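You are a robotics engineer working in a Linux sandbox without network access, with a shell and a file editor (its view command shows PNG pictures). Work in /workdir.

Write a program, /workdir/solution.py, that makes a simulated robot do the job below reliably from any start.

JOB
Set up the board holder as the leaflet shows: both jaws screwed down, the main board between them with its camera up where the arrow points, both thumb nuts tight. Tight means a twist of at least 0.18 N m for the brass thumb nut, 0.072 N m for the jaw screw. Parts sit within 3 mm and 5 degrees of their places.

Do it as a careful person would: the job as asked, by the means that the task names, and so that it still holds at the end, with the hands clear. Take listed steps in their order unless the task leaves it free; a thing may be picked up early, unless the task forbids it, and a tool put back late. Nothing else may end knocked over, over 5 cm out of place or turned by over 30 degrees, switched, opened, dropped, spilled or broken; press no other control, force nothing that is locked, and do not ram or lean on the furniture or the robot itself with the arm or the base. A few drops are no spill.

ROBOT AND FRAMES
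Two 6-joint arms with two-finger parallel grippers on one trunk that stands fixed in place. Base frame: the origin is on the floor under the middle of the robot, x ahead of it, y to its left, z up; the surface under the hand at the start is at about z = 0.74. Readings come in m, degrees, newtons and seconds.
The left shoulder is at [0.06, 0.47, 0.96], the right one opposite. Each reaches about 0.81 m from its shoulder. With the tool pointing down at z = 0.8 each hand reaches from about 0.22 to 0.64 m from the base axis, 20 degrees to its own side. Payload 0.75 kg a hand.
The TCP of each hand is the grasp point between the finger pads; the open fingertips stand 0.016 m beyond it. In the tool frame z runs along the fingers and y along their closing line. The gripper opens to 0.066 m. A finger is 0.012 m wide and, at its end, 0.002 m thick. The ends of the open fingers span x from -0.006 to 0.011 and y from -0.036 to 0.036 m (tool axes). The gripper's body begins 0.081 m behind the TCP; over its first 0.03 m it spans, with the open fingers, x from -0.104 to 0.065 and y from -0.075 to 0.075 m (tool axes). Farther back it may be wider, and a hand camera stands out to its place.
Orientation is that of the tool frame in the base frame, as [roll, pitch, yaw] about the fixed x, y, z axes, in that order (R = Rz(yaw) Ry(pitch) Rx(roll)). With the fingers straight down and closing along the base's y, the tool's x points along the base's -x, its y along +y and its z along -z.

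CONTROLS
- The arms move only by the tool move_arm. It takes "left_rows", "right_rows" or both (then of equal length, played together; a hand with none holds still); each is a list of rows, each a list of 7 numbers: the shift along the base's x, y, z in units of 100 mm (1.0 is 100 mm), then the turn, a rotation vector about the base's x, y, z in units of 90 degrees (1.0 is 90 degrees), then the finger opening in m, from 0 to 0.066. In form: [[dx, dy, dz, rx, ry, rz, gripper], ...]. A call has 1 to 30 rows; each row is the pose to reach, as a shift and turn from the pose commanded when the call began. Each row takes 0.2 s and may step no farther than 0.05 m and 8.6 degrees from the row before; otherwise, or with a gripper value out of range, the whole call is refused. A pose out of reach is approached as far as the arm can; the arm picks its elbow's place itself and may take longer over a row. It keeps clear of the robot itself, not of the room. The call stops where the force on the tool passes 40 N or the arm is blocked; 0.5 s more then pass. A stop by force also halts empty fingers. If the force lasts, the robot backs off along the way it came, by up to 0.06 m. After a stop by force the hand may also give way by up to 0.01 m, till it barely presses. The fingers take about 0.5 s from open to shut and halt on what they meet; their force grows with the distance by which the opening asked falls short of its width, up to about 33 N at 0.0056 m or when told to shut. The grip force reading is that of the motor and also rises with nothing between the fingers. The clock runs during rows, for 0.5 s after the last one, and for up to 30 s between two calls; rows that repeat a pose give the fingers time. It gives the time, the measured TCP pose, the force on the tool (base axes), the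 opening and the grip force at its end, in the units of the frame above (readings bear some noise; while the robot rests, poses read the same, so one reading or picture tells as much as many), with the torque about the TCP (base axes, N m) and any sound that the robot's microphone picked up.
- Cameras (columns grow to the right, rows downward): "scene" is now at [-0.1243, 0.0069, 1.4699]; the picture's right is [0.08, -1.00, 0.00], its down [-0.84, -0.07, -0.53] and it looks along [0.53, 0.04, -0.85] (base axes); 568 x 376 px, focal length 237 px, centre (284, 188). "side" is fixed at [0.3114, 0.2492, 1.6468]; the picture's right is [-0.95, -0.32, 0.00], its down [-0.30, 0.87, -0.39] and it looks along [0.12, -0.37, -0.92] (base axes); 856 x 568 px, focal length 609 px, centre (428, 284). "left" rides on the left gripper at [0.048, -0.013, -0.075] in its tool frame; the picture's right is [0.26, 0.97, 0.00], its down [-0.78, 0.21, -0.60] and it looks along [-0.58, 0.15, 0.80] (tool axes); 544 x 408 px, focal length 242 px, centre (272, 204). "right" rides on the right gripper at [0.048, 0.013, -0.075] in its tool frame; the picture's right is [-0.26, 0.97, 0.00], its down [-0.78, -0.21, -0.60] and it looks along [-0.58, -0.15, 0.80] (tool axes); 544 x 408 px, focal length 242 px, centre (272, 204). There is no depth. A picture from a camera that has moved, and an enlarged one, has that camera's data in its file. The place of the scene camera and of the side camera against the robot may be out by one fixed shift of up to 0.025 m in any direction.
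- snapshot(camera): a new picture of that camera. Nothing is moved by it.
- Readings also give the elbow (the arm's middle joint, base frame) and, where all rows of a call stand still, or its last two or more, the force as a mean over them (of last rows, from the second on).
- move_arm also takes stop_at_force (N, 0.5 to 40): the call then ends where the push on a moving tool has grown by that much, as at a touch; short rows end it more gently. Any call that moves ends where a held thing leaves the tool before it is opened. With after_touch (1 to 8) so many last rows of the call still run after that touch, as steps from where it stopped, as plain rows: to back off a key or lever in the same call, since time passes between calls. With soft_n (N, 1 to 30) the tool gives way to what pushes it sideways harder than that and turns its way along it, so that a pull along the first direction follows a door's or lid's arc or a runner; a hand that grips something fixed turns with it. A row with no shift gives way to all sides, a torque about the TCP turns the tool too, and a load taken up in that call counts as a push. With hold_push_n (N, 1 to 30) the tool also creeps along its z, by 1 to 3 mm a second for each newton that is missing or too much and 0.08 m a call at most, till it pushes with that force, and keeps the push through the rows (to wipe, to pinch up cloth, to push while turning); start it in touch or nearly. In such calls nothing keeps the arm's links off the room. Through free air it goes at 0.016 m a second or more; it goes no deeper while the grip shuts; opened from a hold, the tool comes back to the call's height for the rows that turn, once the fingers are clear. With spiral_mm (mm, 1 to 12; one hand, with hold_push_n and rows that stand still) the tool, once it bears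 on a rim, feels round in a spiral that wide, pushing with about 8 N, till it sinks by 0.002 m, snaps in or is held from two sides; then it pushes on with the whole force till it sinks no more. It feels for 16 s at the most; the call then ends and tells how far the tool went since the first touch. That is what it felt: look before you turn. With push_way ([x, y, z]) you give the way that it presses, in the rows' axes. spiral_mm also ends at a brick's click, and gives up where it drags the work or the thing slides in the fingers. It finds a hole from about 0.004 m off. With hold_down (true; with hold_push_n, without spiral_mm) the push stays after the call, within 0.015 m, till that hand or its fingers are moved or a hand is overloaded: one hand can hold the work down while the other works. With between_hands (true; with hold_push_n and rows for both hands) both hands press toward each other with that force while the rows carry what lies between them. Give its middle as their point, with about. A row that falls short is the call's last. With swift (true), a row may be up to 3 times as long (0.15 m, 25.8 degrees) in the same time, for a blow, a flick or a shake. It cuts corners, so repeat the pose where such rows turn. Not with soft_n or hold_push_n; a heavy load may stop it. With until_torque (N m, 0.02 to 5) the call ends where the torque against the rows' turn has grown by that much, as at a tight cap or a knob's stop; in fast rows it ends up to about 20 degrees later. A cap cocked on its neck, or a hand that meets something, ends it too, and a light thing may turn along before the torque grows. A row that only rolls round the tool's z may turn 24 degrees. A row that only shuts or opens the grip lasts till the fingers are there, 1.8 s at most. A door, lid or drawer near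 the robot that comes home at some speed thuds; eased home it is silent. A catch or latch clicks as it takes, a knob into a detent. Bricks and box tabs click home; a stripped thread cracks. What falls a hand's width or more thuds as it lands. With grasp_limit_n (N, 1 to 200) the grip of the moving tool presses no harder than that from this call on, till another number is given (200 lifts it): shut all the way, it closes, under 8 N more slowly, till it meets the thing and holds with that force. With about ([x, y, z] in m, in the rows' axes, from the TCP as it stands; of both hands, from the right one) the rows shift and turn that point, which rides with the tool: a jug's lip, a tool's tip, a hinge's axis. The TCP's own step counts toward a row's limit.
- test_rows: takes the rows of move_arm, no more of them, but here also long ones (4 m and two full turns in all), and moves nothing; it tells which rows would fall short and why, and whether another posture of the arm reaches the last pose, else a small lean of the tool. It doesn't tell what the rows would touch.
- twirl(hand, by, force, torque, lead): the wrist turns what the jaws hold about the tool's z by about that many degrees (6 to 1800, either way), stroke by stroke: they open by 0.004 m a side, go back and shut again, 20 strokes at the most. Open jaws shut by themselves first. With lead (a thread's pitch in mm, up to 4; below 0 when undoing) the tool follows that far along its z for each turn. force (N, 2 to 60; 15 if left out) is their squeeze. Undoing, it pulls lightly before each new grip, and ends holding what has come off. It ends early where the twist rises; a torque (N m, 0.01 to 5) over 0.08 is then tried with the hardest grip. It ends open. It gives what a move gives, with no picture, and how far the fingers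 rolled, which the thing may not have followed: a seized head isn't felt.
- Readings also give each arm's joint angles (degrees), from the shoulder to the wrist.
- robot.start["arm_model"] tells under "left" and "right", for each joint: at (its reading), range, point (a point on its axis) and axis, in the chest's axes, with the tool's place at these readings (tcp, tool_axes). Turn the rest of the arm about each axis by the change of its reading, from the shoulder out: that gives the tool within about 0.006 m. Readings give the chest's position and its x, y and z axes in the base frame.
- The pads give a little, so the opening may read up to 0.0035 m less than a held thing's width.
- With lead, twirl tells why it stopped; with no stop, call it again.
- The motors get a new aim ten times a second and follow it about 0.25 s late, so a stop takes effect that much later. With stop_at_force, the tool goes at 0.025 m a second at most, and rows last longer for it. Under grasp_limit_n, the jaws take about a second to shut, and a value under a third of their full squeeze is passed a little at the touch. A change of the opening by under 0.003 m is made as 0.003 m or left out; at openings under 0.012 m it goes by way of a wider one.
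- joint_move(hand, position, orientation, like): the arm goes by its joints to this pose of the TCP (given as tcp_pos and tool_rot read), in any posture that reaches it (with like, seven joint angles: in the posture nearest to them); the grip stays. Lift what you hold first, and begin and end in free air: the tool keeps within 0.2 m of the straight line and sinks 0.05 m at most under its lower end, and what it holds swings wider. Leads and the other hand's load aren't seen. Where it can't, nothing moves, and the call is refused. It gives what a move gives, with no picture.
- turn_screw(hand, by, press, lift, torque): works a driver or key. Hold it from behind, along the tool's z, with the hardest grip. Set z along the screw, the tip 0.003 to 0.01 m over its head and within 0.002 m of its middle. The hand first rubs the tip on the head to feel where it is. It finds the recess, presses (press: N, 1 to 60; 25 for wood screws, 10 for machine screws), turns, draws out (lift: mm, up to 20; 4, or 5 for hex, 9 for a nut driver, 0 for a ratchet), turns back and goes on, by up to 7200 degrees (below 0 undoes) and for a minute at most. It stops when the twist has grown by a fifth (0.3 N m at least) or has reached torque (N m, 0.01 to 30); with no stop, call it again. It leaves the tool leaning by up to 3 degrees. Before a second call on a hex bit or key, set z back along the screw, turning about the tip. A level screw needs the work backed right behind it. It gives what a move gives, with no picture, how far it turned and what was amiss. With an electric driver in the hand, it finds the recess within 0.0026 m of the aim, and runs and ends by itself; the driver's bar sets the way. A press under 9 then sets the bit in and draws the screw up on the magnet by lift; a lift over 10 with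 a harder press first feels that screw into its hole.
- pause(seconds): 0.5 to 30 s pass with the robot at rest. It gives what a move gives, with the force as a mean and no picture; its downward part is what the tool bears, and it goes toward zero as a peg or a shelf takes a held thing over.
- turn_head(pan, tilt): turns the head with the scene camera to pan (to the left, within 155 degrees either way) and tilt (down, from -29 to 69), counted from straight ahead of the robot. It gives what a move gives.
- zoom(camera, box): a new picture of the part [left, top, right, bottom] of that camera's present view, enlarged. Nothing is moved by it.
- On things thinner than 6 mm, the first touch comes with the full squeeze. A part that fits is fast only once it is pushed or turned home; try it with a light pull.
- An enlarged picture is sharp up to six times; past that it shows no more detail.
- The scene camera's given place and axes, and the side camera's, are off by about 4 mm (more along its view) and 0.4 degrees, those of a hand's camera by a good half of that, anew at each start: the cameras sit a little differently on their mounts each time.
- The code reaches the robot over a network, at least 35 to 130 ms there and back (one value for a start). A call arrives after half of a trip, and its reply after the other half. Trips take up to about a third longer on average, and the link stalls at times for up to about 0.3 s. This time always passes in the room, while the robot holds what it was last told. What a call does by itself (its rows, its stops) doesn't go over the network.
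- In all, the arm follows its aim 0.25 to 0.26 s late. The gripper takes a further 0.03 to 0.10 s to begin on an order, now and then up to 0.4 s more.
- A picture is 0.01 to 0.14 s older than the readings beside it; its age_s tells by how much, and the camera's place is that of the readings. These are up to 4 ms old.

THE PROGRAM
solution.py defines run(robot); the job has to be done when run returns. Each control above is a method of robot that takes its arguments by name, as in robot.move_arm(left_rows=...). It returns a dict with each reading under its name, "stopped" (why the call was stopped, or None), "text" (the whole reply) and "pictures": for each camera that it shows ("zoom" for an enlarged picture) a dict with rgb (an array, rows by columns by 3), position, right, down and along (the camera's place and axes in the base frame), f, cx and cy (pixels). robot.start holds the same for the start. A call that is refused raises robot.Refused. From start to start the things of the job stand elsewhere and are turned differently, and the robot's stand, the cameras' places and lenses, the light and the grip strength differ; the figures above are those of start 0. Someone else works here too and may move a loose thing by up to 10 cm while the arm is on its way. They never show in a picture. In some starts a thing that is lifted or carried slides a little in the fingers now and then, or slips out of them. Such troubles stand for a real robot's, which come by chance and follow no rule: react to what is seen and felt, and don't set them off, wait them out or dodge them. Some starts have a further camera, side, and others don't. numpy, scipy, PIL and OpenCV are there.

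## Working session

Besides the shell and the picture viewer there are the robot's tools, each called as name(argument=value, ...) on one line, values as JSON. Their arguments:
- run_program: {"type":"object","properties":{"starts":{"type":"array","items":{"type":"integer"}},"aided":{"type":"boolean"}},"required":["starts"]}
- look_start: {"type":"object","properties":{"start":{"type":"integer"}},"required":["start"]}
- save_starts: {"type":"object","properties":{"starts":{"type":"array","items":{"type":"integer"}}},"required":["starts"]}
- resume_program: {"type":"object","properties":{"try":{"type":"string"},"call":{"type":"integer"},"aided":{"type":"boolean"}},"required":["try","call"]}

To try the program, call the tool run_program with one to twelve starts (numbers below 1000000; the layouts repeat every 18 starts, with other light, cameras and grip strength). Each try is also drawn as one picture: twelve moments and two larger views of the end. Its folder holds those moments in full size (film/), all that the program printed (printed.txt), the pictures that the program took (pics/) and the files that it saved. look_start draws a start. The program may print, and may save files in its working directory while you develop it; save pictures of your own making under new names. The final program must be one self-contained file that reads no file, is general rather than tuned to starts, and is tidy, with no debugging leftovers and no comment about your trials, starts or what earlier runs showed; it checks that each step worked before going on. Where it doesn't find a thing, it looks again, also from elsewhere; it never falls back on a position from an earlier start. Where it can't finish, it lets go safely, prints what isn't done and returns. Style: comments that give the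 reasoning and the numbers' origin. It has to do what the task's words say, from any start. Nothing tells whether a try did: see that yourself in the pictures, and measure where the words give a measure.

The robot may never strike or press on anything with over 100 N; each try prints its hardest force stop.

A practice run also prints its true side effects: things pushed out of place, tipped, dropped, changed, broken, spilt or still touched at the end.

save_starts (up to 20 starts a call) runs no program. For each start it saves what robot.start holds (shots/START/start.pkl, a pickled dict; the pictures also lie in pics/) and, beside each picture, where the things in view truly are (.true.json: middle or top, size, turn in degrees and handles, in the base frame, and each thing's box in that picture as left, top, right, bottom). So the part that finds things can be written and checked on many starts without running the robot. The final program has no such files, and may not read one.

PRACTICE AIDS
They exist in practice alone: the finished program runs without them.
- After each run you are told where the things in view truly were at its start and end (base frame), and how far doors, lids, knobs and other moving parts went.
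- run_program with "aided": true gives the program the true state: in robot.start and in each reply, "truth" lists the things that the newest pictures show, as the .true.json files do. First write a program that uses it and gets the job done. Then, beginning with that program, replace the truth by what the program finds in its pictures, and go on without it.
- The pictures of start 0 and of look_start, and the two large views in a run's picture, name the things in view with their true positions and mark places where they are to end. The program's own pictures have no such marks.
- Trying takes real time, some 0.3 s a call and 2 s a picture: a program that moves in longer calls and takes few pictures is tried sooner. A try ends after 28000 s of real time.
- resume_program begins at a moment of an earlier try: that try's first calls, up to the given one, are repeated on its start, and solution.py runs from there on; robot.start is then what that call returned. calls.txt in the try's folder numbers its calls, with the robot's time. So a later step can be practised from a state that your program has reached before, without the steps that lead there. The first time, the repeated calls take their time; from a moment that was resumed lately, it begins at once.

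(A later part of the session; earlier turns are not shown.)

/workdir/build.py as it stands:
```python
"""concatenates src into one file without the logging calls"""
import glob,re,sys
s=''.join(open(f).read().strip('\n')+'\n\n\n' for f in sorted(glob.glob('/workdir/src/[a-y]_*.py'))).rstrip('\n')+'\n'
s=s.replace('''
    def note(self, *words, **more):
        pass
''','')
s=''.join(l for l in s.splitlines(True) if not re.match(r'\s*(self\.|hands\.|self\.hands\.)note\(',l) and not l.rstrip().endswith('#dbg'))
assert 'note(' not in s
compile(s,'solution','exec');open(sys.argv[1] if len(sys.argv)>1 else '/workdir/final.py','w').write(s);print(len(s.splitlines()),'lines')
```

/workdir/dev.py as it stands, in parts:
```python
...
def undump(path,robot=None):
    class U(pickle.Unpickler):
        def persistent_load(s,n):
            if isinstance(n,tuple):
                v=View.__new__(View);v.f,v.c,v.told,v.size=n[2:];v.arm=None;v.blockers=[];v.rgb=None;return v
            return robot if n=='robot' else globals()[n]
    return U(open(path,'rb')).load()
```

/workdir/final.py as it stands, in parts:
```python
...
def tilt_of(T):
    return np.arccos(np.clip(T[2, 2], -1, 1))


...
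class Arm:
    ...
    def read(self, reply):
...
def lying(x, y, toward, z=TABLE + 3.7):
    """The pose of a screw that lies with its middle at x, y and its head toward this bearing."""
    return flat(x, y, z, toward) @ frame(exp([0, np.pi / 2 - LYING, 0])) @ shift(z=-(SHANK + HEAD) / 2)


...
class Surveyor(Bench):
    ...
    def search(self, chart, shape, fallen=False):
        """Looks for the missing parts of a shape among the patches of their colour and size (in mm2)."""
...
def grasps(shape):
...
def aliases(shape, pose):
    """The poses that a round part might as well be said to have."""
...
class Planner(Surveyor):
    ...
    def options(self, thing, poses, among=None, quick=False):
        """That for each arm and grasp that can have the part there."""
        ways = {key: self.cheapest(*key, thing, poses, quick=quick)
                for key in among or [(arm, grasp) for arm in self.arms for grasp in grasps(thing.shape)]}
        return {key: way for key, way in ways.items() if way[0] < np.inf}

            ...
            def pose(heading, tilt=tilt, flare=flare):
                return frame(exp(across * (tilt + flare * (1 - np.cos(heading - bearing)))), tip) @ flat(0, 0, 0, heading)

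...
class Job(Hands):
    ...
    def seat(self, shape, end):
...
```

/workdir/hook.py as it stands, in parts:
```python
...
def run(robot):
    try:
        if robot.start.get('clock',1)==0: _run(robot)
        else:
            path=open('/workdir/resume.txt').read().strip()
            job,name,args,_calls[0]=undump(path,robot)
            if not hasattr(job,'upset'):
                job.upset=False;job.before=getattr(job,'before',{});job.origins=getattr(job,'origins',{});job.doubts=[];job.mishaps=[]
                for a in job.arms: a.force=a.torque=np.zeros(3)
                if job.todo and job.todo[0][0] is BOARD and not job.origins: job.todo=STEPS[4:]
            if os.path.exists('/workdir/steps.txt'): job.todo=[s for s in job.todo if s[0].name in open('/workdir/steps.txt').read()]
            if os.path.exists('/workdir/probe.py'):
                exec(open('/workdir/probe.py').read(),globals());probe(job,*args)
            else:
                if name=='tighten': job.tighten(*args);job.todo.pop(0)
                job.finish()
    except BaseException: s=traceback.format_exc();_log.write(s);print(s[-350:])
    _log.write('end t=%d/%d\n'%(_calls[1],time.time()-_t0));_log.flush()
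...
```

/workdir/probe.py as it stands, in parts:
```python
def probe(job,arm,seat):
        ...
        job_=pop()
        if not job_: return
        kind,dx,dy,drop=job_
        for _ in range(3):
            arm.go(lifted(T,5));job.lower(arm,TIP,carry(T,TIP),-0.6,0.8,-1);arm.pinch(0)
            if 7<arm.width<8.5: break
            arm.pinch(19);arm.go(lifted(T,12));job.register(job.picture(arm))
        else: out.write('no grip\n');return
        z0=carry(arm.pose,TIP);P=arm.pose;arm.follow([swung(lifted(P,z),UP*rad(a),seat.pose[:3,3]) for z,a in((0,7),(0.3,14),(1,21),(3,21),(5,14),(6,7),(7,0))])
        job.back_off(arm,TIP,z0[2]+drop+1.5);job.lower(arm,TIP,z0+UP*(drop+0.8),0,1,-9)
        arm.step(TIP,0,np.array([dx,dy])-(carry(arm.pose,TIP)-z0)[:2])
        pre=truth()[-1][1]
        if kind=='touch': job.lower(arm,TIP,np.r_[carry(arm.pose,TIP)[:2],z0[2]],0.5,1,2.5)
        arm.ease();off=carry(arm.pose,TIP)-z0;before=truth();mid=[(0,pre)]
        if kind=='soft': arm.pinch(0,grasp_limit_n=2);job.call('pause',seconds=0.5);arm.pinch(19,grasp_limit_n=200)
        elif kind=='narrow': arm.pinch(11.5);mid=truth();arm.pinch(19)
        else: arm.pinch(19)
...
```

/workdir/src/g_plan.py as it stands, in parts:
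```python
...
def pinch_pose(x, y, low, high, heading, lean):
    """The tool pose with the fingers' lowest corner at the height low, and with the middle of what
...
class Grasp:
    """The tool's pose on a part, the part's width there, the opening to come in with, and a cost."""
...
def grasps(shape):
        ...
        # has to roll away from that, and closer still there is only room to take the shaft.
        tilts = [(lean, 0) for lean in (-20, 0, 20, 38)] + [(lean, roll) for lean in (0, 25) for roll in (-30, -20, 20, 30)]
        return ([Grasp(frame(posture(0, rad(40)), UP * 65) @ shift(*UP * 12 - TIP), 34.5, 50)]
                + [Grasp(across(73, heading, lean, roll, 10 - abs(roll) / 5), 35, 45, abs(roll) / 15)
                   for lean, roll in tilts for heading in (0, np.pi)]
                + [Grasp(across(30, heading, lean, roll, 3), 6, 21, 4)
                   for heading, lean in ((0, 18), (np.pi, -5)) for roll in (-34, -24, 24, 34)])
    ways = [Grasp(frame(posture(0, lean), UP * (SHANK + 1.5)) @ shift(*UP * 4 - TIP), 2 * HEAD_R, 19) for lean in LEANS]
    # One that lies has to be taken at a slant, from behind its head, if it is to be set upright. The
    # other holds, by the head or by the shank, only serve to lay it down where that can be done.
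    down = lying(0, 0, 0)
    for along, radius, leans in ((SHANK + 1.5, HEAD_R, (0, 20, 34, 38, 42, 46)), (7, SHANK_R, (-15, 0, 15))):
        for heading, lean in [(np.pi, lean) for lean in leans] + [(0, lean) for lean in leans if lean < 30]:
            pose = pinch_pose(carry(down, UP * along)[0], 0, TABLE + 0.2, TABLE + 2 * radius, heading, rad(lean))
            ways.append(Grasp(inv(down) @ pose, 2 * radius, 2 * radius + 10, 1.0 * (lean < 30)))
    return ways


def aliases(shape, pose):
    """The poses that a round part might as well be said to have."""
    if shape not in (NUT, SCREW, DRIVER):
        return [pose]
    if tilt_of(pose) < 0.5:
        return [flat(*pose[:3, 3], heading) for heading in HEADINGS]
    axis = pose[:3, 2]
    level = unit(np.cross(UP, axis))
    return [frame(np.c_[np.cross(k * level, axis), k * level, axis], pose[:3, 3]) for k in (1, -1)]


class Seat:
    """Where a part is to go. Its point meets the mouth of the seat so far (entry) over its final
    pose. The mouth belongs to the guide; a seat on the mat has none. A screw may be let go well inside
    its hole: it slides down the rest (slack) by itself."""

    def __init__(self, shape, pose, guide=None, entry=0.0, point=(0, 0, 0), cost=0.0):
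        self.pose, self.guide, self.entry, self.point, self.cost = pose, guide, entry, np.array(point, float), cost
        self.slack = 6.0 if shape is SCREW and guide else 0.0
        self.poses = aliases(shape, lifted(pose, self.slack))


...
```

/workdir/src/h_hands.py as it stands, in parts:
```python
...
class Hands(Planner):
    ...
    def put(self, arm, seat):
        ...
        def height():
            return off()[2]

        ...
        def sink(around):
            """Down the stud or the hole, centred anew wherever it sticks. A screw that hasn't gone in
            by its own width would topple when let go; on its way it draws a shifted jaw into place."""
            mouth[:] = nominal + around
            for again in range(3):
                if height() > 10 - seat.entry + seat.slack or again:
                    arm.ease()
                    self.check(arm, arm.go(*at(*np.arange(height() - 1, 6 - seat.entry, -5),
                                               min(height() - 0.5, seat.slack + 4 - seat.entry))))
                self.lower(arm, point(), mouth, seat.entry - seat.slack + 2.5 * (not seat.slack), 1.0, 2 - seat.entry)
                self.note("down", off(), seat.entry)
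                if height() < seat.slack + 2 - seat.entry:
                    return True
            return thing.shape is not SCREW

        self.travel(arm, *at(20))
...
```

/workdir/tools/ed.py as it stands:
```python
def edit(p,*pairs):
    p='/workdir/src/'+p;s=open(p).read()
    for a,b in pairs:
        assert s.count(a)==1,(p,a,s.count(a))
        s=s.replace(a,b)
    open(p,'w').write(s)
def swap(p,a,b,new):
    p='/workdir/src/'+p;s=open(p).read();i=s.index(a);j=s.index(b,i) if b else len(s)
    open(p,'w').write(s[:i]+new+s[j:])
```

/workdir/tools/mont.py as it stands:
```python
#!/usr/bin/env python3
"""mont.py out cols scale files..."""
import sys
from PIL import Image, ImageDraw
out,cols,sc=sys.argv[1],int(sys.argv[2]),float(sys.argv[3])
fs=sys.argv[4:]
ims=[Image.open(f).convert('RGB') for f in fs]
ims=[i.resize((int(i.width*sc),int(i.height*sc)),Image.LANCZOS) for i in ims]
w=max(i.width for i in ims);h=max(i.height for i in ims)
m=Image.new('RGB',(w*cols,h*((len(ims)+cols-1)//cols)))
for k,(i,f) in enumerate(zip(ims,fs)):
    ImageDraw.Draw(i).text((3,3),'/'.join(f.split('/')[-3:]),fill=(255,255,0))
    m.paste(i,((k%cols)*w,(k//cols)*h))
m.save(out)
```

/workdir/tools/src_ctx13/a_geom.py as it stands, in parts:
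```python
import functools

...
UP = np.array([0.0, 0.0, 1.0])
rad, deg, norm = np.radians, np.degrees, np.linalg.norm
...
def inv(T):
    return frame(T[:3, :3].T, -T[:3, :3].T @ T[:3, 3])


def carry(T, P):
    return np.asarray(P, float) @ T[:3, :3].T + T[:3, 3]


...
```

resume_program(try="115_start126", call=222, aided=true)

```text
start 126: the program ran to its end; ended at 259 s after 62 calls; force stops 1, the hardest at 40 N; side effects: bh screw0 is still touched; picture: runs/122_start126/film.png
truly, at the start (base frame, m): blue holder jaw middle [0.502, 0.169, 0.748], turned 127.0 degrees; blue holder jaw middle [0.485, -0.205, 0.748], turned 13.0 degrees; green main board middle [0.334, 0.076, 0.742], turned -103.0 degrees; jaw screw middle [0.42, 0.205, 0.755], turned -90.0 degrees; jaw screw middle [0.42, 0.169, 0.755], turned -90.0 degrees; brass thumb nut middle [0.412, -0.186, 0.746], turned -58.0 degrees; brass thumb nut middle [0.444, -0.313, 0.746], turned 1.0 degrees; stubby screwdriver middle [0.328, 0.217, 0.756], turned -102.0 degrees
truly, at the end (base frame, m): blue holder jaw middle [0.485, 0.041, 0.762], turned 90.0 degrees; blue holder jaw middle [0.485, -0.097, 0.762], turned -90.0 degrees; green main board middle [0.334, 0.076, 0.742], turned -103.0 degrees; jaw screw middle [0.485, 0.061, 0.764], turned -56.0 degrees; jaw screw middle [0.42, 0.169, 0.755], turned -90.0 degrees; brass thumb nut middle [0.412, -0.186, 0.746], turned -58.0 degrees; brass thumb nut middle [0.444, -0.313, 0.746], turned 1.0 degrees; stubby screwdriver middle [0.328, 0.217, 0.756], turned -102.0 degrees; leaflet middle [0.748, -0.066, 0.873], turned -100.0 degrees; yellow screwdriver middle [0.367, -0.735, 0.81], turned 137.0 degrees
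^^^^^^^^^^^^
  File "/workdir/src/h_hands.py", line 16, in check
    raise Trouble("the %s arm was stopped: %s" % (arm.side, reply["stopped"]))
<run_path>.Trouble: the left arm was stopped: stopped in row 1 (left hand): the force on the tool passed its limit at 40 N (the readings are from after the stop); the commanded pose is now the measured one
```

```bash
cd /workdir; cut -c1-200 cycles_all.txt | sed 's/\[(\[/[/g; s/[()]//g; s/, /,/g'
```

```text
--- new ['r jaw',[485,42,762],0,'screw',[485,60,764],0]
27 touch ok off[-0.3 1.5 0.0] [485,42,762],0,[485,60,764],0] -> [484,62,769],] 
```

```bash
cd /workdir; python - <<'EOF'
s=open('probe.py').read()
s=s.replace("((0,7),(0.3,14),(1,21),(3,21),(5,14),(6,7),(7,0))","((0,7),(0.3,14),(0.6,21),(1,28),(1.5,35),(2,42),(3,49),(5,49))")
open('probe.py','w').write(s)
EOF
rm cycles_all.txt
```

```text
(no output)
```

resume_program(try="115_start126", call=222, aided=true)

```text
start 126: the program ran to its end; ended at 383 s after 207 calls; force stops 0; side effects: none; picture: runs/123_start126/film.png
truly, at the start (base frame, m): blue holder jaw middle [0.502, 0.169, 0.748], turned 127.0 degrees; blue holder jaw middle [0.485, -0.205, 0.748], turned 13.0 degrees; green main board middle [0.334, 0.076, 0.742], turned -103.0 degrees; jaw screw middle [0.42, 0.205, 0.755], turned -90.0 degrees; jaw screw middle [0.42, 0.169, 0.755], turned -90.0 degrees; brass thumb nut middle [0.412, -0.186, 0.746], turned -58.0 degrees; brass thumb nut middle [0.444, -0.313, 0.746], turned 1.0 degrees; stubby screwdriver middle [0.328, 0.217, 0.756], turned -102.0 degrees
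truly, at the end (base frame, m): blue holder jaw middle [0.485, 0.041, 0.762], turned 90.0 degrees; blue holder jaw middle [0.485, -0.097, 0.762], turned -90.0 degrees; green main board middle [0.334, 0.076, 0.742], turned -103.0 degrees; jaw screw middle [0.5, 0.056, 0.769], turned -108.0 degrees; jaw screw middle [0.42, 0.169, 0.755], turned -90.0 degrees; brass thumb nut middle [0.412, -0.186, 0.746], turned -58.0 degrees; brass thumb nut middle [0.444, -0.313, 0.746], turned 1.0 degrees; stubby screwdriver middle [0.328, 0.217, 0.756], turned -102.0 degrees; leaflet middle [0.748, -0.066, 0.873], turned -100.0 degrees; yellow screwdriver middle [0.367, -0.735, 0.81], turned 137.0 degrees
```

```bash
cd /workdir; cut -c1-200 cycles_all.txt | sed 's/\[(\[/[/g; s/[()]//g; s/, /,/g'
```

```text
--- new ['r jaw',[485,42,762],0,'screw',[485,60,764],0]
28 touch ok off[1.9 -1.7 3.6] [486,41,762],0,[486,59,768],0] -> [484,60,768],] 
45 touch ok off[-2.5 1.4 1.1] [485,41,762],0,[485,61,765],0] -> [485,60,766],] 
59 touch ok off[-1.4 1.3 0.6] [485,42,762],0,[485,61,764],0] -> [484,61,768],] 
74 touch ok off[0.20 0.11 0.68] [485,41,762],0,[485,61,765],0] -> [485,61,766],] 
90 touch ok off[0.01 0.01 -0.04] [485,42,762],0,[485,61,764],0] -> [484,59,768],] 
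103 touch ok off[-1.4 0.8 1.4] [485,42,762],0,[485,60,765],0] -> [484,61,767],] 
120 touch ok off[-0.6 0.9 0.3] [485,42,762],0,[485,61,764],0] -> [484,62,769],] 
141 touch BAD off[5.9 -4.3 17.2] [485,41,762],0,[489,57,783],9] -> [486,58,777],] [485,41,762],0,[500,56,769],82]
```

```bash
cd /workdir; rm -f probe.py kinds.txt queue.txt; python - <<'EOF'
import glob,re
n=0
for f in sorted(glob.glob('runs/*/log.txt')):
    if int(f[5:8])<75: continue
    L=open(f).read().splitlines()
    last=None
    for i,l in enumerate(L):
        if ' plan ' in l: last=l
        if '== put' in l and re.search(r' 75[23]\.\d\]',l):
            n+=1
            if last and last.endswith('False'):
                nxt=[x[:60] for x in L[i+1:] if '==' in x or '!!' in x or 'STOP' in x][:5]
                print(f[5:-8],l[:50],'|',' | '.join(re.sub(r'^c\d+ ','',x)[:34] for x in nxt))
print(n)
EOF
```

```text
108_start31 c198 == put left [525.5 60.2 753.0] t=199/189 | == sits left screw [525.5 60.2 753 | == pick right screw (h60 l40) t=23 | == put right [525.1 -115.8 753.0]  | == sits right screw [525.1 -115.8  | == tighten screw t=275/266
108_start33 c241 == put left [585.9 -0.3 753.0] t=255/222 | == sits left screw [585.9 -0.3 753 | == pick right screw (h45 l35) t=30 | == put right [584.6 -176.3 753.0]  | == sits right screw [584.6 -176.3  | !! sits it sits askew
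108_start33 c753 == put left [585.9 -0.3 753.0] t=711/701 | == sits left screw [585.9 -0.3 753 | == pick right screw (h-164 l-42) t | == put right [584.6 -176.3 753.0]  | == sits right screw [584.6 -176.3  | == tighten screw t=845/831
111_start101 c253 == put left [578.4 5.5 753.0] t=260/200 | == sits left screw [578.4 5.5 753. | == pick right screw (h-165 l-42) t | == put right [578.3 -170.5 753.0]  | == sits right screw [578.3 -170.5  | == tighten screw t=370/286
111_start104 c217 == put left [530.7 5.6 753.0] t=217/159 | == sits left screw [530.7 5.6 753. | == pick right screw (h59 l27) t=26 | == put right [530.0 -170.4 753.0]  | == sits right screw [530.0 -170.4  | == tighten screw t=301/231
115_start126 c195 == put left [489.5 67.1 753.0] t=188/150 | STOP stopped in row 3 (left hand): | == sits left screw [489.5 67.1 753 | !! sits it isn't to be seen in its | == pick right screw (h59 l27) t=25 | == put right [490.7 -108.9 753.0] 
118_start126 c461 == put left [489.5 67.1 753.0] t=430/195 | == sits left screw [489.5 67.1 753 | == pick right screw (h59 l27) t=47 | == put right [490.7 -108.9 753.0]  | == sits right screw [490.7 -108.9 
91
```

```bash
cd /workdir; python - <<'EOF'
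exec(open('tools/ed.py').read())
edit('h_hands.py',('''            """Down the stud or the hole, centred anew wherever it sticks. A screw that hasn't gone in
            by its own width would topple when let go; on its way it draws a shifted jaw into place."""
''','''            """Down the stud or the hole, centred anew wherever it sticks. A screw draws a shifted jaw into
            place on its way. It is set right down if it will go, as a drop beside the plate's hole kicks
            the jaw away; one that hasn't even gone in by its own width would topple when let go."""
'''),
('seat.entry - seat.slack + 2.5 * (not seat.slack), 1.0, 2 - seat.entry)','seat.entry + (-0.5 if seat.slack else 2.5), 1.0, 2 - seat.entry)'),
('''                if height() < seat.slack + 2 - seat.entry:
                    return True
            return thing.shape is not SCREW
''','''                if height() < 2 - seat.entry:
                    return True
            return thing.shape is not SCREW or height() < seat.slack + 2 - seat.entry
'''))
edit('g_plan.py',('''A screw may be let go well inside
    its hole: it slides down the rest (slack) by itself."""''','''If need be, a screw may be let go
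    well inside its hole: it slides down the rest (slack) by itself."""'''))
EOF
for d in runs/10[0-9]* runs/11[0-6]*; do [ -f $d/printed.txt ] && n=$(grep -c "" $d/calls.txt) && [ $n -gt 700 ] && echo "$(basename $d) $n: $(grep -E '^The |^Not|^Giv|^A ' $d/printed.txt | cut -c5-46 | uniq -c | tr -s ' ' | tr '\n' ';' | cut -c1-330)"; done
```

```text
100_start18 962: 
101_start18 1005: 
102_start18 1561:  1 ng up, as the driver can't be done. Not do;
103_start18 1353:  1 driver: it can't be set down as it sits in; 1 driver: it slipped out of the fingers.;
104_start18 1230: 
105_start18 1224: 
106_start37 866: 
107_start37 1886: 
108_start27 1324:  6 driver's work: no loose driver is to be ha; 1 done: the driver's work.; 6 driver's work: no loose driver is to be ha; 1 done: the driver's work.;
108_start31 2102: 
108_start33 3666:  1 screw: it sits askew.; 1 screw: it doesn't go in.; 1 done: the driver's work.;
108_start43 2318:  1 driver's work: the left arm was stopped: s; 2 thumb nut: it slipped out of the fingers.;
108_start64 1748:  1 jaw: it isn't where it was.;
108_start66 2137: 
109_start33 1791: 
111_start101 2892: 
111_start104 3271:  1 screw: it isn't to be seen in its place.; 1 driver's return: it isn't where it was.; 1 board: it isn't to be seen in its place.; 2 board: it sits askew.; 2 board: it isn't to be seen in its place.; 6 board: it sits askew.; 1 ng up, as the board can't be done. Not don;
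111_start20 3001:  1 driver's work: no hand can take it there.; 1 driver's work: no loose driver is to be ha; 1 driver's work: no hand can take it there.; 1 driver's work: no loose driver is to be ha; 1 driver's work: no hand can take it there.; 1 driver's work: no loose driver is to be ha; 1 driver's work: no hand can take it there.; 1 driver's 
111_start45 1799:  1 jaw: it slipped out of the fingers.; 1 driver's work: no hand can take it there.; 1 driver's work: no loose driver is to be ha; 1 driver's work: no hand can take it there.; 1 driver's work: no loose driver is to be ha; 1 board: it isn't where it was.; 6 board: no loose board is to be had.; 1 ng up, as the board can't be done.
111_start52 1936: 
111_start60 1640:  1 turning of the thumb nut: the left arm was;
112_start20 1078:  1 driver's work: it isn't where it was.;
113_start104 1195: 
114_start104 1459:  1 w has come off its place and is fitted aga;
115_start111 1181:  1 screw: it slipped out of the fingers.; 1 screw: no hand can take it there.; 1 screw: no loose screw is to be had.; 1 screw: no hand can take it there.; 1 screw: no loose screw is to be had.; 1 screw: no hand can take it there.; 1 screw: no loose screw is to be had.; 1 screw: no hand can take it there.; 1 screw: no loose screw
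115_start112 1895: 
115_start113 2279:  1 jaw: it isn't where it was.; 1 screw: it can't be set down as it sits in ;
115_start116 1675: 
115_start125 2414:  1 jaw: it slipped out of the fingers.; 1 screw: it isn't to be seen in its place.; 1 w has come off its place and is fitted aga; 1 jaw: it slipped out of the fingers.; 2 screw: it isn't where it was.; 1 board: it slipped out of the fingers.;
115_start126 1776:  1 screw: it isn't to be seen in its place.; 3 screw: it isn't where it was.;
```

```bash
cd /workdir; cat > tools/lyingmap.py <<'EOF'
exec(open('dev.py').read())
job=undump('runs/115_start111/ck526_mount.pkl')[0]
s=[t for t in job.loose if t.shape is SCREW][0]
print(job.holder.pose[:3,3].round(),s.pose[:3,3].round(),s.pose[:3,2].round(2),len(grasps(SCREW)))
job.mishaps=[];t0=time.time()
for x in (600,620,640,660,680):
    row=[]
    for y in (-150,-75,-25,25,75,150):
        n=0
        for yaw in HEADINGS[::2]:
            s.pose=lying(x,y,yaw);n+=bool(job.options(s,aliases(SCREW,s.pose)))
        row.append(n)
    print(x,row)
print(time.time()-t0)
EOF
python tools/lyingmap.py; grep -n "def lying" -A6 src/*.py
```

```text
[541.  28. 740.] [654. -17. 742.] [-0.98 -0.17  0.11] 25
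600 [10, 1, 0, 0, 0, 7]
620 [8, 3, 0, 0, 1, 5]
640 [4, 2, 1, 0, 2, 3]
660 [3, 2, 0, 0, 0, 3]
680 [0, 0, 0, 0, 0, 3]
4.247457265853882
src/f_survey.py:32:def lying(x, y, toward, z=TABLE + 3.7):
src/f_survey.py-33-    """The pose of a screw that lies with its middle at x, y and its head toward this bearing."""
src/f_survey.py-34-    return flat(x, y, z, toward) @ frame(exp([0, np.pi / 2 - LYING, 0])) @ shift(z=-(SHANK + HEAD) / 2)
src/f_survey.py-35-
src/f_survey.py-36-
src/f_survey.py-37-def laid(x, y, toward):
src/f_survey.py-38-    """The same for the driver and the middle of its handle. It rests with its tip 6.7 degrees down."""
```

```bash
cd /workdir; cp -r src tools/src_ctx15; python - <<'EOF'
exec(open('tools/ed.py').read())
swap('g_plan.py','    # One that lies has to be taken at a slant','def aliases(',
'''    # One that lies has to be taken at a slant, from behind its head, if it is to be set upright. The
    # other holds only serve to lay it down where that can be done: by the head, by its two ends, or by
    # the shank, which the pads swing round if they close on it askew.
    down = lying(0, 0, 0)
    for along, width, opening, headings, leans in (
            (SHANK + 1.5, 2 * HEAD_R, 19, [180], (34, 38, 42, 46, 0, 20)), (SHANK + 1.5, 2 * HEAD_R, 19, [0], (0, 20, 38)),
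            (7, 2 * SHANK_R, 15, [0, 180], (-15, 0, 15, 46, 53)), (7, 2 * SHANK_R, 32, [-140, -40, 40, 140], (30, 46, 53)),
            (11, SHANK + HEAD, 32, [-90, 90], (0, 30, 46, 53))):
        for heading, lean in itertools.product(headings, leans):
            def hold(heading):
                return inv(down) @ pinch_pose(carry(down, UP * along)[0], 0, TABLE + 0.2, TABLE + min(width, 9), rad(heading), rad(lean))

            ways.append(Grasp(hold(heading), width, opening, 1.0 * (lean < 30) + 6.0 * (opening > 30)))
    return ways


''')
EOF
head -20 src/a_geom.py; sed -i 's/^import functools$/import functools\nimport itertools/' src/a_geom.py; python tools/lyingmap.py
```

```text
import functools

import cv2
import numpy as np
from scipy.spatial import ConvexHull
from scipy.spatial.transform import Rotation

# ----------------------------------------------------------------------------------------------
# Geometry. Lengths are in mm throughout, angles in radians unless a name says degrees.
# ----------------------------------------------------------------------------------------------

UP = np.array([0.0, 0.0, 1.0])
rad, deg, norm = np.radians, np.degrees, np.linalg.norm


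class Trouble(Exception):
    """A step went wrong."""


def unit(v):
[541.  28. 740.] [654. -17. 742.] [-0.98 -0.17  0.11] 50
600 [12, 2, 0, 0, 0, 12]
620 [12, 12, 0, 0, 6, 12]
640 [12, 11, 3, 0, 6, 12]
660 [9, 3, 0, 0, 0, 12]
680 [0, 0, 0, 0, 0, 10]
7.362448692321777
```

```bash
cd /workdir; python - <<'EOF'
exec(open('tools/ed.py').read())
swap('g_plan.py','    down = lying(0, 0, 0)\n','def aliases(',
'''    down, head = lying(0, 0, 0), SHANK + 1.5
    for along, width, opening, headings, leans in (
            (head, 2 * HEAD_R, 19, [180], (0, 20, 34, 38, 42, 46)), (head, 2 * HEAD_R, 19, [0], (0, 20, 38)),
            (11, SHANK + HEAD, 32, [-90, 90], (0, 30, 46, 53)), (7, 2 * SHANK_R, 15, [0, 180], (-15, 0, 15, 46, 53)),
            (7, 2 * SHANK_R, 32, [-140, -40, 40, 140], (30, 46, 53))):
        for heading, lean in itertools.product(rad(headings), rad(leans)):
            pose = pinch_pose(carry(down, UP * along)[0], 0, TABLE + 0.2, TABLE + min(width, 2 * HEAD_R), heading, lean)
            ways.append(Grasp(inv(down) @ pose, width, opening, 1.0 * (lean < 0.5) + 6.0 * (opening > 30)))
    return ways


''')
EOF
ls -d runs/*start{14,32,50,68,86,104,11,29,47,65,83,101} 2>/dev/null | tail -8; grep -n "==\|!!" runs/111_start104/log.txt | sed -n 8,30p | cut -c1-100; cat steps.py steps.txt 2>/dev/null; ls runs/111_start104/*.pkl | head
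```

```text
runs/068_start83
runs/068_start86
runs/069_start86
runs/070_start86
runs/111_start101
runs/111_start104
runs/113_start104
runs/114_start104
73:c127 == pick right jaw (h-109 l0) t=130/95
84:c140 == put right [530.0 -151.4 753.8] t=140/102
123:c185 == sits right jaw [530.0 -151.4 753.8] t=182/131
126:c187 == mount screw 1 t=182/132
130:c203 == pick left screw (h89 l28) t=206/152
142:c217 == put left [530.7 5.6 753.0] t=217/159
174:c249 == sits left screw [530.7 5.6 753.0] t=245/182
182:c268 == pick right screw (h59 l27) t=260/195
198:c285 == put right [530.0 -170.4 753.0] t=273/204
228:c315 == sits right screw [530.0 -170.4 753.0] t=301/230
231:c317 == tighten screw t=301/231
830:c1060 == mount screw -1 t=1222/1136
834:c1077 == pick left screw (h10 l0) t=1247/1158
852:c1097 == put left [369.1 170.0 742.5] t=1263/1168
873:c1139 == pick left screw (h-175 l34) t=1311/1205
888:c1157 == put left [530.7 5.6 753.0] t=1326/1216
920:c1189 == sits left screw [530.7 5.6 753.0] t=1360/1244
927:c1197 !! sits it isn't to be seen in its place
931:c1215 == pick left screw (h-59 l15) t=1385/1274
948:c1235 == put left [300.5 -84.5 742.5] t=1401/1283
959:c1267 == pick right screw (h155 l42) t=1432/1306
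976:c1286 == put right [530.7 5.6 753.0] t=1448/1314
1006:c1316 == sits right screw [530.7 5.6 753.0] t=1472/1333
runs/111_start104/ck101_mount.pkl
runs/111_start104/ck1060_mount.pkl
runs/111_start104/ck1097_put.pkl
runs/111_start104/ck1157_put.pkl
runs/111_start104/ck1235_put.pkl
runs/111_start104/ck1286_put.pkl
runs/111_start104/ck1318_tighten.pkl
runs/111_start104/ck140_put.pkl
runs/111_start104/ck1827_mount.pkl
runs/111_start104/ck1856_put.pkl
```

```bash
cd /workdir; cat > steps.py <<'EOF'
_opt=Planner.options;_picks=[0]
def options(self,thing,poses,among=None,quick=False):
    r=_opt(self,thing,poses,among,quick)
    if among is None and thing.shape is SCREW and tilt_of(poses[0])>1 and _picks[0]<4:
        want=[(32,5),(32,22),(32,5),(32,22)][_picks[0]]
        r={k:v for k,v in r.items() if (k[1].opening,k[1].width)==want}
    return r
Planner.options=options
_pk=Job.pick
def pick(self,*a):
    _picks[0]+=1;return _pk(self,*a)
Job.pick=pick
Job.tighten=lambda s,t:True
EOF
echo screw > steps.txt; echo /workdir/runs/111_start104/ck1060_mount.pkl > resume.txt
```

```text
(no output)
```

resume_program(try="111_start104", call=1060)

```text
start 104: the program ran to its end; ended at 1518 s after 283 calls; force stops 3, the hardest at 40 N; side effects: none; picture: runs/124_start104/film.png
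truly, at the start (base frame, m): blue holder jaw middle [0.543, 0.156, 0.748], turned 21.0 degrees; blue holder jaw middle [0.545, -0.291, 0.748], turned -19.0 degrees; green main board middle [0.385, -0.151, 0.748], turned -89.0 degrees; jaw screw middle [0.47, 0.155, 0.755], turned -90.0 degrees; jaw screw middle [0.453, 0.043, 0.743], turned 9.0 degrees; brass thumb nut middle [0.467, -0.216, 0.746], turned -99.0 degrees; brass thumb nut middle [0.562, -0.374, 0.746], turned -98.0 degrees; stubby screwdriver middle [0.374, 0.051, 0.756], turned -69.0 degrees; leaflet middle [0.721, -0.089, 0.873], turned -90.0 degrees
truly, at the end (base frame, m): blue holder jaw middle [0.535, -0.009, 0.762], turned 90.0 degrees; blue holder jaw middle [0.535, -0.146, 0.762], turned -90.0 degrees; green main board middle [0.385, -0.151, 0.748], turned -89.0 degrees; jaw screw middle [0.535, -0.166, 0.759], turned -6.0 degrees; jaw screw middle [0.535, 0.01, 0.764], turned 21.0 degrees; brass thumb nut middle [0.467, -0.216, 0.746], turned -99.0 degrees; brass thumb nut middle [0.562, -0.374, 0.746], turned -98.0 degrees; stubby screwdriver middle [0.374, 0.051, 0.756], turned -69.0 degrees; yellow screwdriver middle [0.417, -0.785, 0.81], turned 137.0 degrees
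```

```bash
cd /workdir; d=$(ls -d runs/124*); grep -v "step\|reg " $d/log.txt | cut -c1-110 | grep -v "spot\|guide\|survey\|stop\|caught"
```

```text
c1060 == mount screw -1 t=0/1020
c1067 peek 0.96 180 [-1.2 -0.4 0.7 -0.0 -0.3 0.0]
c1074 plan 15.63 left 5.00 False
c1077 == pick left screw (h-129 l30) t=1245/1041
c1093 grip [1.1 0.2 -0.5 -0.0 -0.3 -0.0] 2.40 33.00
c1095 held 0.40 6 [-0.6 -0.4 4.8 27.3 -22.6 -0.1] #3
c1097 held 0.44 7 [-0.5 -0.2 4.8 26.8 -21.9 0.6] #4
c1097 == put left [299.1 150.0 742.5] t=1262/1054
c1118 peek 0.96 180 [-1.2 -0.4 0.7 -0.0 -0.3 0.1]
c1125 plan 14.82 left 22.00 False
c1128 == pick left screw (h-50 l0) t=1299/1085
c1142 grip [-1.0 0.2 -0.8 0.6 0.3 -1.0] 21.10 33.10
c1144 held 0.67 31 [1.5 -1.7 -1.9 5.7 6.3 3.1] #7
c1146 held 0.69 31 [2.1 -2.0 -2.9 27.6 25.7 5.2] #8
c1146 == put left [369.1 170.0 742.5] t=1315/1099
c1166 peek 0.96 180 [-1.2 -0.4 0.6 -0.0 -0.3 0.1]
c1173 plan 15.36 left 5.00 False
c1176 == pick left screw (h-144 l30) t=1355/1138
c1192 grip [-0.2 0.3 0.2 1.0 0.0 1.1] 2.60 32.60
c1194 held 0.23 15 [-5.8 -3.7 5.1 -20.3 28.3 2.6] #11
c1196 held 0.55 12 [3.4 1.7 -1.8 23.9 -33.3 -0.7] #12
c1196 == put left [369.1 170.0 742.5] t=1373/1153
c1216 peek 0.96 180 [-1.2 -0.4 0.7 -0.0 -0.3 0.0]
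c1223 plan 14.82 left 22.00 False
c1226 == pick left screw (h-50 l0) t=1406/1184
c1245 grip [0.1 0.0 -0.6 -0.5 -0.9 0.9] 21.20 32.70
c1247 held 0.69 31 [1.4 -1.4 -2.2 21.8 20.3 2.0] #15
c1247 == put left [369.1 170.0 742.5] t=1423/1196
c1269 peek 0.96 180 [-1.2 -0.4 0.7 -0.0 -0.3 0.0]
c1276 plan 2.82 left 9.00 True
c1280 == pick left screw (h180 l34) t=1458/1224
c1295 grip [0.16 0.09 -0.19 0.27 -0.02 0.14] 7.80 32.90
c1297 held 0.90 69 [-2.3 -0.6 -0.1 0.4 0.1 1.6] #18
c1297 == put left [530.7 5.6 753.0] t=1472/1234
c1303 held 0.89 68 [0.01 -0.21 -0.37 -0.14 -0.13 -0.05] #19
c1306 held 0.88 67 [-0.03 -0.02 -0.12 0.10 0.00 0.00] #20
c1325 held 0.93 65 [0.20 0.51 0.50 0.71 -0.36 -0.12] #21
c1336 down [-0.1 0.7 -12.4] 12.80
c1339 == sits left screw [530.7 5.6 753.0] t=1512/1271
c1341 gauge 0.99 [0.27 0.26 0.07 0.67 -0.05 0.00] #22
end t=1518/1275
```

```bash
cd /workdir; d=$(ls -d runs/124*); grep -n "STOP" $d/log.txt | cut -c1-150; grep -n STOP runs/111_start104/log.txt | cut -c1-100; rm -f /tmp/a.png; python tools/mont.py /tmp/a.png 4 0.6 $d/d003.jpg $d/d007.jpg $d/d008.jpg $d/d012.jpg
```

```text
78:c1192 STOP stopped in row 1 (left hand): the force on the tool passed its limit at 40 N (the readings are from after the stop); the commanded pose 
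754:c966 STOP stopped in row 1 (right hand): the force on the tool passed its limit at 40 N (the rea
755:c967 STOP stopped in row 5 (right hand): the force on the tool passed its limit at 40 N (the rea
```

View /tmp/a.png

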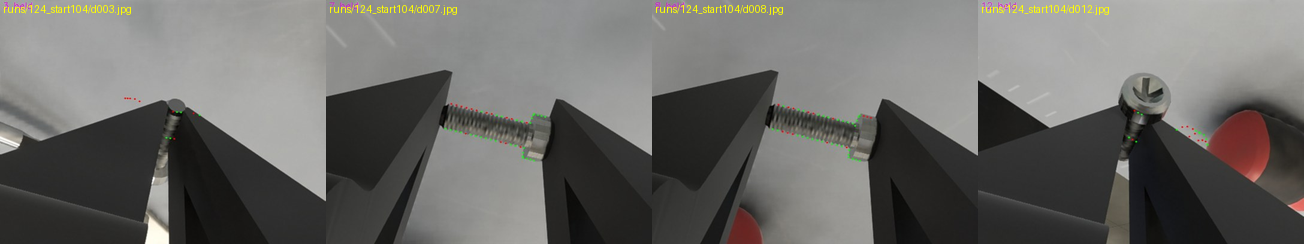

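```bash
cd /workdir; rm -f steps.py steps.txt probe.py; cat tools/sum.sh; python build.py && python -c "import ast;ast.parse(open('final.py').read())"
```

```text
#!/bin/bash
# compact view of a run's log
for R in "$@"; do echo "## $R"; python3 - $R/log.txt <<'P'
import sys,re
out=[];n=c=0;cr=[];sl=0;tn=[]
def flush():
    global tn
    if tn:
        out.append('[%d steps max%.2f %s>%s] '%(len(tn),max(t[0] for t in tn),tn[0][1],tn[-1][1]));tn=[]
for l in open(sys.argv[1]):
    w=l.split()
    if not l.startswith('c') or len(w)<2: out.append(l.strip()[:150]+'\n');continue
    k=w[1]
    if k=='turn': tn.append((float(w[3]),l.rsplit(']',1)[1].strip().replace('.0','').replace(' ',',')));continue
    flush()
    if k=='==':
        if n: out.append('run%d care%d %s '%(n,c,' '.join(cr)));n=c=0;cr=[]
        if w[2]=='mount': out.append('\n%s %s: '%(w[0],' '.join(w[3:])))
        elif w[2]=='pick': out.append('pick %s %s%s '%(w[3][0],w[-3],w[-2]))
        elif w[2]=='put': out.append('put%s '%('' if float(w[-2].strip(']'))>745 else '-mat'));sl=0
        elif w[2]=='scan': out.append('scan ')
    elif k=='plan': out.append('p%.0f '%float(w[2]))
    elif k=='stance': out.append('stance%s '%','.join('%d'%float(x) for x in w[2:]))
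    elif k=='idle': v=[float(x.strip('[]')) for x in w[2:] if x.strip('[]').replace('-','').replace('.','').isdigit()];out.append('idle%.2f..%.2f '%(min(v),max(v)))
    elif k=='sweep': out.append('sweep %s%s '%(w[3][0],re.sub(r'\.0','',' '.join(w[4:]))))
    elif k=='stop': sl+=1
    elif k=='caught?': out.append('c')
    elif k=='down': out.append('d%s '%w[-2].strip(']'))
    elif k=='stroke':
        n+=w[2]=='False';c+=w[2]=='True'
        if 'torque' in l and w[2]=='False': cr.append('T%d'%float(w[3]))
        elif float(w[3])==0: cr.append('x')
    elif k=='twist': cr.append('t'+w[2].replace('0.','.'))
    elif k=='cross': cr.append(w[2].replace('0.','.'))
    elif k=='reg' and w[3]=='False': out.append('REGFAIL%s '%w[-1])
    elif k in('!!','STOP'): out.append('<<%s>> '%l.strip()[:110])
    elif k in('held','gauge','spot') and float(w[2])<.72: out.append('%s%s%s '%(k,w[2],w[-1]))
if n: out.insert(-1,'run%d care%d %s '%(n,c,' '.join(cr)))
print(''.join(out).strip())
P
done
2298 lines
```

run_program(starts=[131,132,133,134,135,137])

```text
start 131: the program ran to its end; ended at 2550 s after 2082 calls; force stops 0; side effects: none; picture: runs/125_start131/film.png
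truly, at the start (base frame, m): blue holder jaw middle [0.542, 0.242, 0.748], turned -167.0 degrees; blue holder jaw middle [0.634, -0.196, 0.748], turned -24.0 degrees; green main board middle [0.445, -0.117, 0.742], turned -64.0 degrees; jaw screw middle [0.47, 0.219, 0.755], turned -90.0 degrees; brass thumb nut middle [0.56, -0.134, 0.746], turned -90.0 degrees; brass thumb nut middle [0.531, -0.243, 0.746], turned -114.0 degrees; yellow screwdriver middle [0.418, -0.685, 0.81], turned 137.0 degrees; stubby screwdriver middle [0.368, 0.276, 0.756], turned -113.0 degrees; green back cover middle [0.535, -0.872, 0.766], turned -90.0 degrees; black inner cover middle [0.535, -0.911, 0.767], turned -90.0 degrees; leaflet middle [0.745, 0.15, 0.873], turned -83.0 degrees
truly, at the end (base frame, m): blue holder jaw middle [0.535, 0.091, 0.762], turned 90.0 degrees; blue holder jaw middle [0.535, -0.046, 0.762], turned -90.0 degrees; green main board middle [0.535, 0.022, 0.768], turned -90.0 degrees; jaw screw middle [0.535, 0.11, 0.759], turned -48.0 degrees; jaw screw middle [0.535, -0.066, 0.759], turned 174.0 degrees; brass thumb nut middle [0.535, 0.082, 0.773], turned 70.0 degrees; brass thumb nut middle [0.535, -0.037, 0.773], turned 108.0 degrees; stubby screwdriver middle [0.367, 0.275, 0.756], turned -114.0 degrees; yellow screwdriver middle [0.418, -0.685, 0.81], turned 137.0 degrees
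The jaw: it isn't where it was.
The screw: it doesn't sit in the fingers as it should.
The thumb nut: it slipped out of the fingers.
The thumb nut: it slipped out of the fingers.

start 132: the program ran to its end; ended at 1976 s after 1520 calls; force stops 1, the hardest at 40 N; side effects: none; picture: runs/125_start132/film.png
truly, at the start (base frame, m): blue holder jaw middle [0.443, 0.269, 0.748], turned -177.0 degrees; blue holder jaw middle [0.459, -0.175, 0.748], turned -16.0 degrees; green main board middle [0.316, 0.036, 0.748], turned -94.0 degrees; jaw screw middle [0.37, 0.255, 0.755], turned -90.0 degrees; jaw screw middle [0.37, 0.219, 0.755], turned -90.0 degrees; brass thumb nut middle [0.274, -0.116, 0.746], turned -11.0 degrees; brass thumb nut middle [0.273, -0.166, 0.746], turned -116.0 degrees; stubby screwdriver middle [0.305, 0.262, 0.756], turned -90.0 degrees; leaflet middle [0.706, 0.036, 0.873], turned -102.0 degrees
truly, at the end (base frame, m): blue holder jaw middle [0.435, 0.092, 0.762], turned 89.0 degrees; blue holder jaw middle [0.435, -0.047, 0.762], turned -90.0 degrees; green main board middle [0.435, 0.023, 0.768], turned -90.0 degrees; jaw screw middle [0.435, -0.065, 0.759], turned -2.0 degrees; jaw screw middle [0.435, 0.111, 0.759], turned -16.0 degrees; brass thumb nut middle [0.435, 0.082, 0.773], turned 164.0 degrees; brass thumb nut middle [0.435, -0.037, 0.773], turned 26.0 degrees; stubby screwdriver middle [0.307, 0.264, 0.756], turned -90.0 degrees; yellow screwdriver middle [0.318, -0.685, 0.81], turned 137.0 degrees

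start 133: the program ran to its end; ended at 2559 s after 2056 calls; force stops 0; side effects: none; picture: runs/125_start133/film.png
truly, at the start (base frame, m): blue holder jaw middle [0.66, 0.125, 0.748], turned -74.0 degrees; blue holder jaw middle [0.531, -0.299, 0.748], turned 13.0 degrees; green main board middle [0.373, -0.074, 0.753], turned -78.0 degrees; jaw screw middle [0.47, 0.155, 0.755], turned -90.0 degrees; jaw screw middle [0.47, 0.119, 0.755], turned -90.0 degrees; brass thumb nut middle [0.404, -0.184, 0.746], turned 166.0 degrees; brass thumb nut middle [0.555, -0.376, 0.746], turned -113.0 degrees; stubby screwdriver middle [0.438, 0.225, 0.756], turned -121.0 degrees
truly, at the end (base frame, m): blue holder jaw middle [0.535, -0.147, 0.762], turned -91.0 degrees; blue holder jaw middle [0.535, -0.008, 0.762], turned 90.0 degrees; green main board middle [0.536, -0.078, 0.768], turned -90.0 degrees; jaw screw middle [0.535, 0.01, 0.759], turned 105.0 degrees; jaw screw middle [0.535, -0.166, 0.759], turned -48.0 degrees; brass thumb nut middle [0.535, -0.018, 0.773], turned -35.0 degrees; brass thumb nut middle [0.535, -0.138, 0.773], turned -131.0 degrees; stubby screwdriver middle [0.437, 0.226, 0.756], turned -121.0 degrees; yellow screwdriver middle [0.417, -0.785, 0.81], turned 137.0 degrees
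The jaw: no hand can take it there.

start 134: the program ran to its end; ended at 2108 s after 1631 calls; force stops 0; side effects: none; picture: runs/125_start134/film.png
truly, at the start (base frame, m): blue holder jaw middle [0.426, 0.185, 0.748], turned -176.0 degrees; blue holder jaw middle [0.476, -0.284, 0.748], turned -30.0 degrees; green main board middle [0.317, -0.036, 0.742], turned -59.0 degrees; jaw screw middle [0.37, 0.155, 0.755], turned -90.0 degrees; jaw screw middle [0.37, 0.119, 0.755], turned -90.0 degrees; brass thumb nut middle [0.328, -0.216, 0.746], turned -89.0 degrees; brass thumb nut middle [0.42, -0.377, 0.746], turned -143.0 degrees; stubby screwdriver middle [0.308, 0.086, 0.756], turned -65.0 degrees; leaflet middle [0.721, -0.05, 0.873], turned -76.0 degrees
truly, at the end (base frame, m): blue holder jaw middle [0.435, -0.009, 0.762], turned 90.0 degrees; blue holder jaw middle [0.435, -0.147, 0.762], turned -90.0 degrees; green main board middle [0.435, -0.078, 0.768], turned -90.0 degrees; jaw screw middle [0.435, 0.01, 0.759], turned -13.0 degrees; jaw screw middle [0.435, -0.166, 0.759], turned 92.0 degrees; brass thumb nut middle [0.435, -0.018, 0.773], turned 39.0 degrees; brass thumb nut middle [0.435, -0.138, 0.773], turned -93.0 degrees; stubby screwdriver middle [0.305, 0.085, 0.756], turned -66.0 degrees; yellow screwdriver middle [0.317, -0.785, 0.81], turned 137.0 degrees

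start 135: the program ran to its end; ended at 2283 s after 1722 calls; force stops 0; side effects: none; picture: runs/125_start135/film.png
truly, at the start (base frame, m): blue holder jaw middle [0.476, 0.139, 0.748], turned -98.0 degrees; blue holder jaw middle [0.39, -0.258, 0.748], turned -4.0 degrees; green main board middle [0.266, 0.039, 0.742], turned -93.0 degrees; jaw screw middle [0.32, 0.155, 0.755], turned -90.0 degrees; jaw screw middle [0.32, 0.119, 0.755], turned -90.0 degrees; brass thumb nut middle [0.235, -0.176, 0.746], turned -57.0 degrees; brass thumb nut middle [0.239, -0.251, 0.746], turned -27.0 degrees; stubby screwdriver middle [0.227, 0.18, 0.756], turned -79.0 degrees; leaflet middle [0.614, -0.174, 0.873], turned -93.0 degrees
truly, at the end (base frame, m): blue holder jaw middle [0.385, -0.009, 0.762], turned 90.0 degrees; blue holder jaw middle [0.385, -0.147, 0.762], turned -90.0 degrees; green main board middle [0.385, -0.078, 0.768], turned -90.0 degrees; jaw screw middle [0.385, 0.01, 0.759], turned 36.0 degrees; jaw screw middle [0.385, -0.166, 0.759], turned 138.0 degrees; brass thumb nut middle [0.385, -0.018, 0.773], turned 64.0 degrees; brass thumb nut middle [0.385, -0.137, 0.773], turned -3.0 degrees; stubby screwdriver middle [0.223, 0.181, 0.756], turned -81.0 degrees; leaflet middle [0.614, -0.174, 0.873], turned -93.0 degrees; key row one to three middle [0.385, 0.772, 0.754], turned -90.0 degrees

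start 137: the program ran to its end; ended at 3100 s after 2597 calls; force stops 0; side effects: none; picture: runs/125_start137/film.png
truly, at the start (base frame, m): blue holder jaw middle [0.588, 0.125, 0.748], turned -94.0 degrees; blue holder jaw middle [0.637, -0.33, 0.748], turned -6.0 degrees; green main board middle [0.41, -0.015, 0.748], turned -108.0 degrees; jaw screw middle [0.504, 0.086, 0.743], turned -147.0 degrees; jaw screw middle [0.52, 0.119, 0.755], turned -90.0 degrees; brass thumb nut middle [0.531, -0.25, 0.746], turned -55.0 degrees; brass thumb nut middle [0.467, -0.237, 0.746], turned -107.0 degrees; stubby screwdriver middle [0.438, 0.161, 0.756], turned -67.0 degrees
truly, at the end (base frame, m): blue holder jaw middle [0.585, -0.008, 0.762], turned 91.0 degrees; blue holder jaw middle [0.585, -0.146, 0.762], turned -90.0 degrees; green main board middle [0.585, -0.077, 0.768], turned -90.0 degrees; jaw screw middle [0.585, -0.165, 0.759], turned -149.0 degrees; jaw screw middle [0.585, 0.011, 0.759], turned 141.0 degrees; brass thumb nut middle [0.585, -0.137, 0.773], turned 63.0 degrees; brass thumb nut middle [0.585, -0.018, 0.773], turned 82.0 degrees; stubby screwdriver middle [0.436, 0.159, 0.756], turned -67.0 degrees
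The jaw: it isn't where it was.
```

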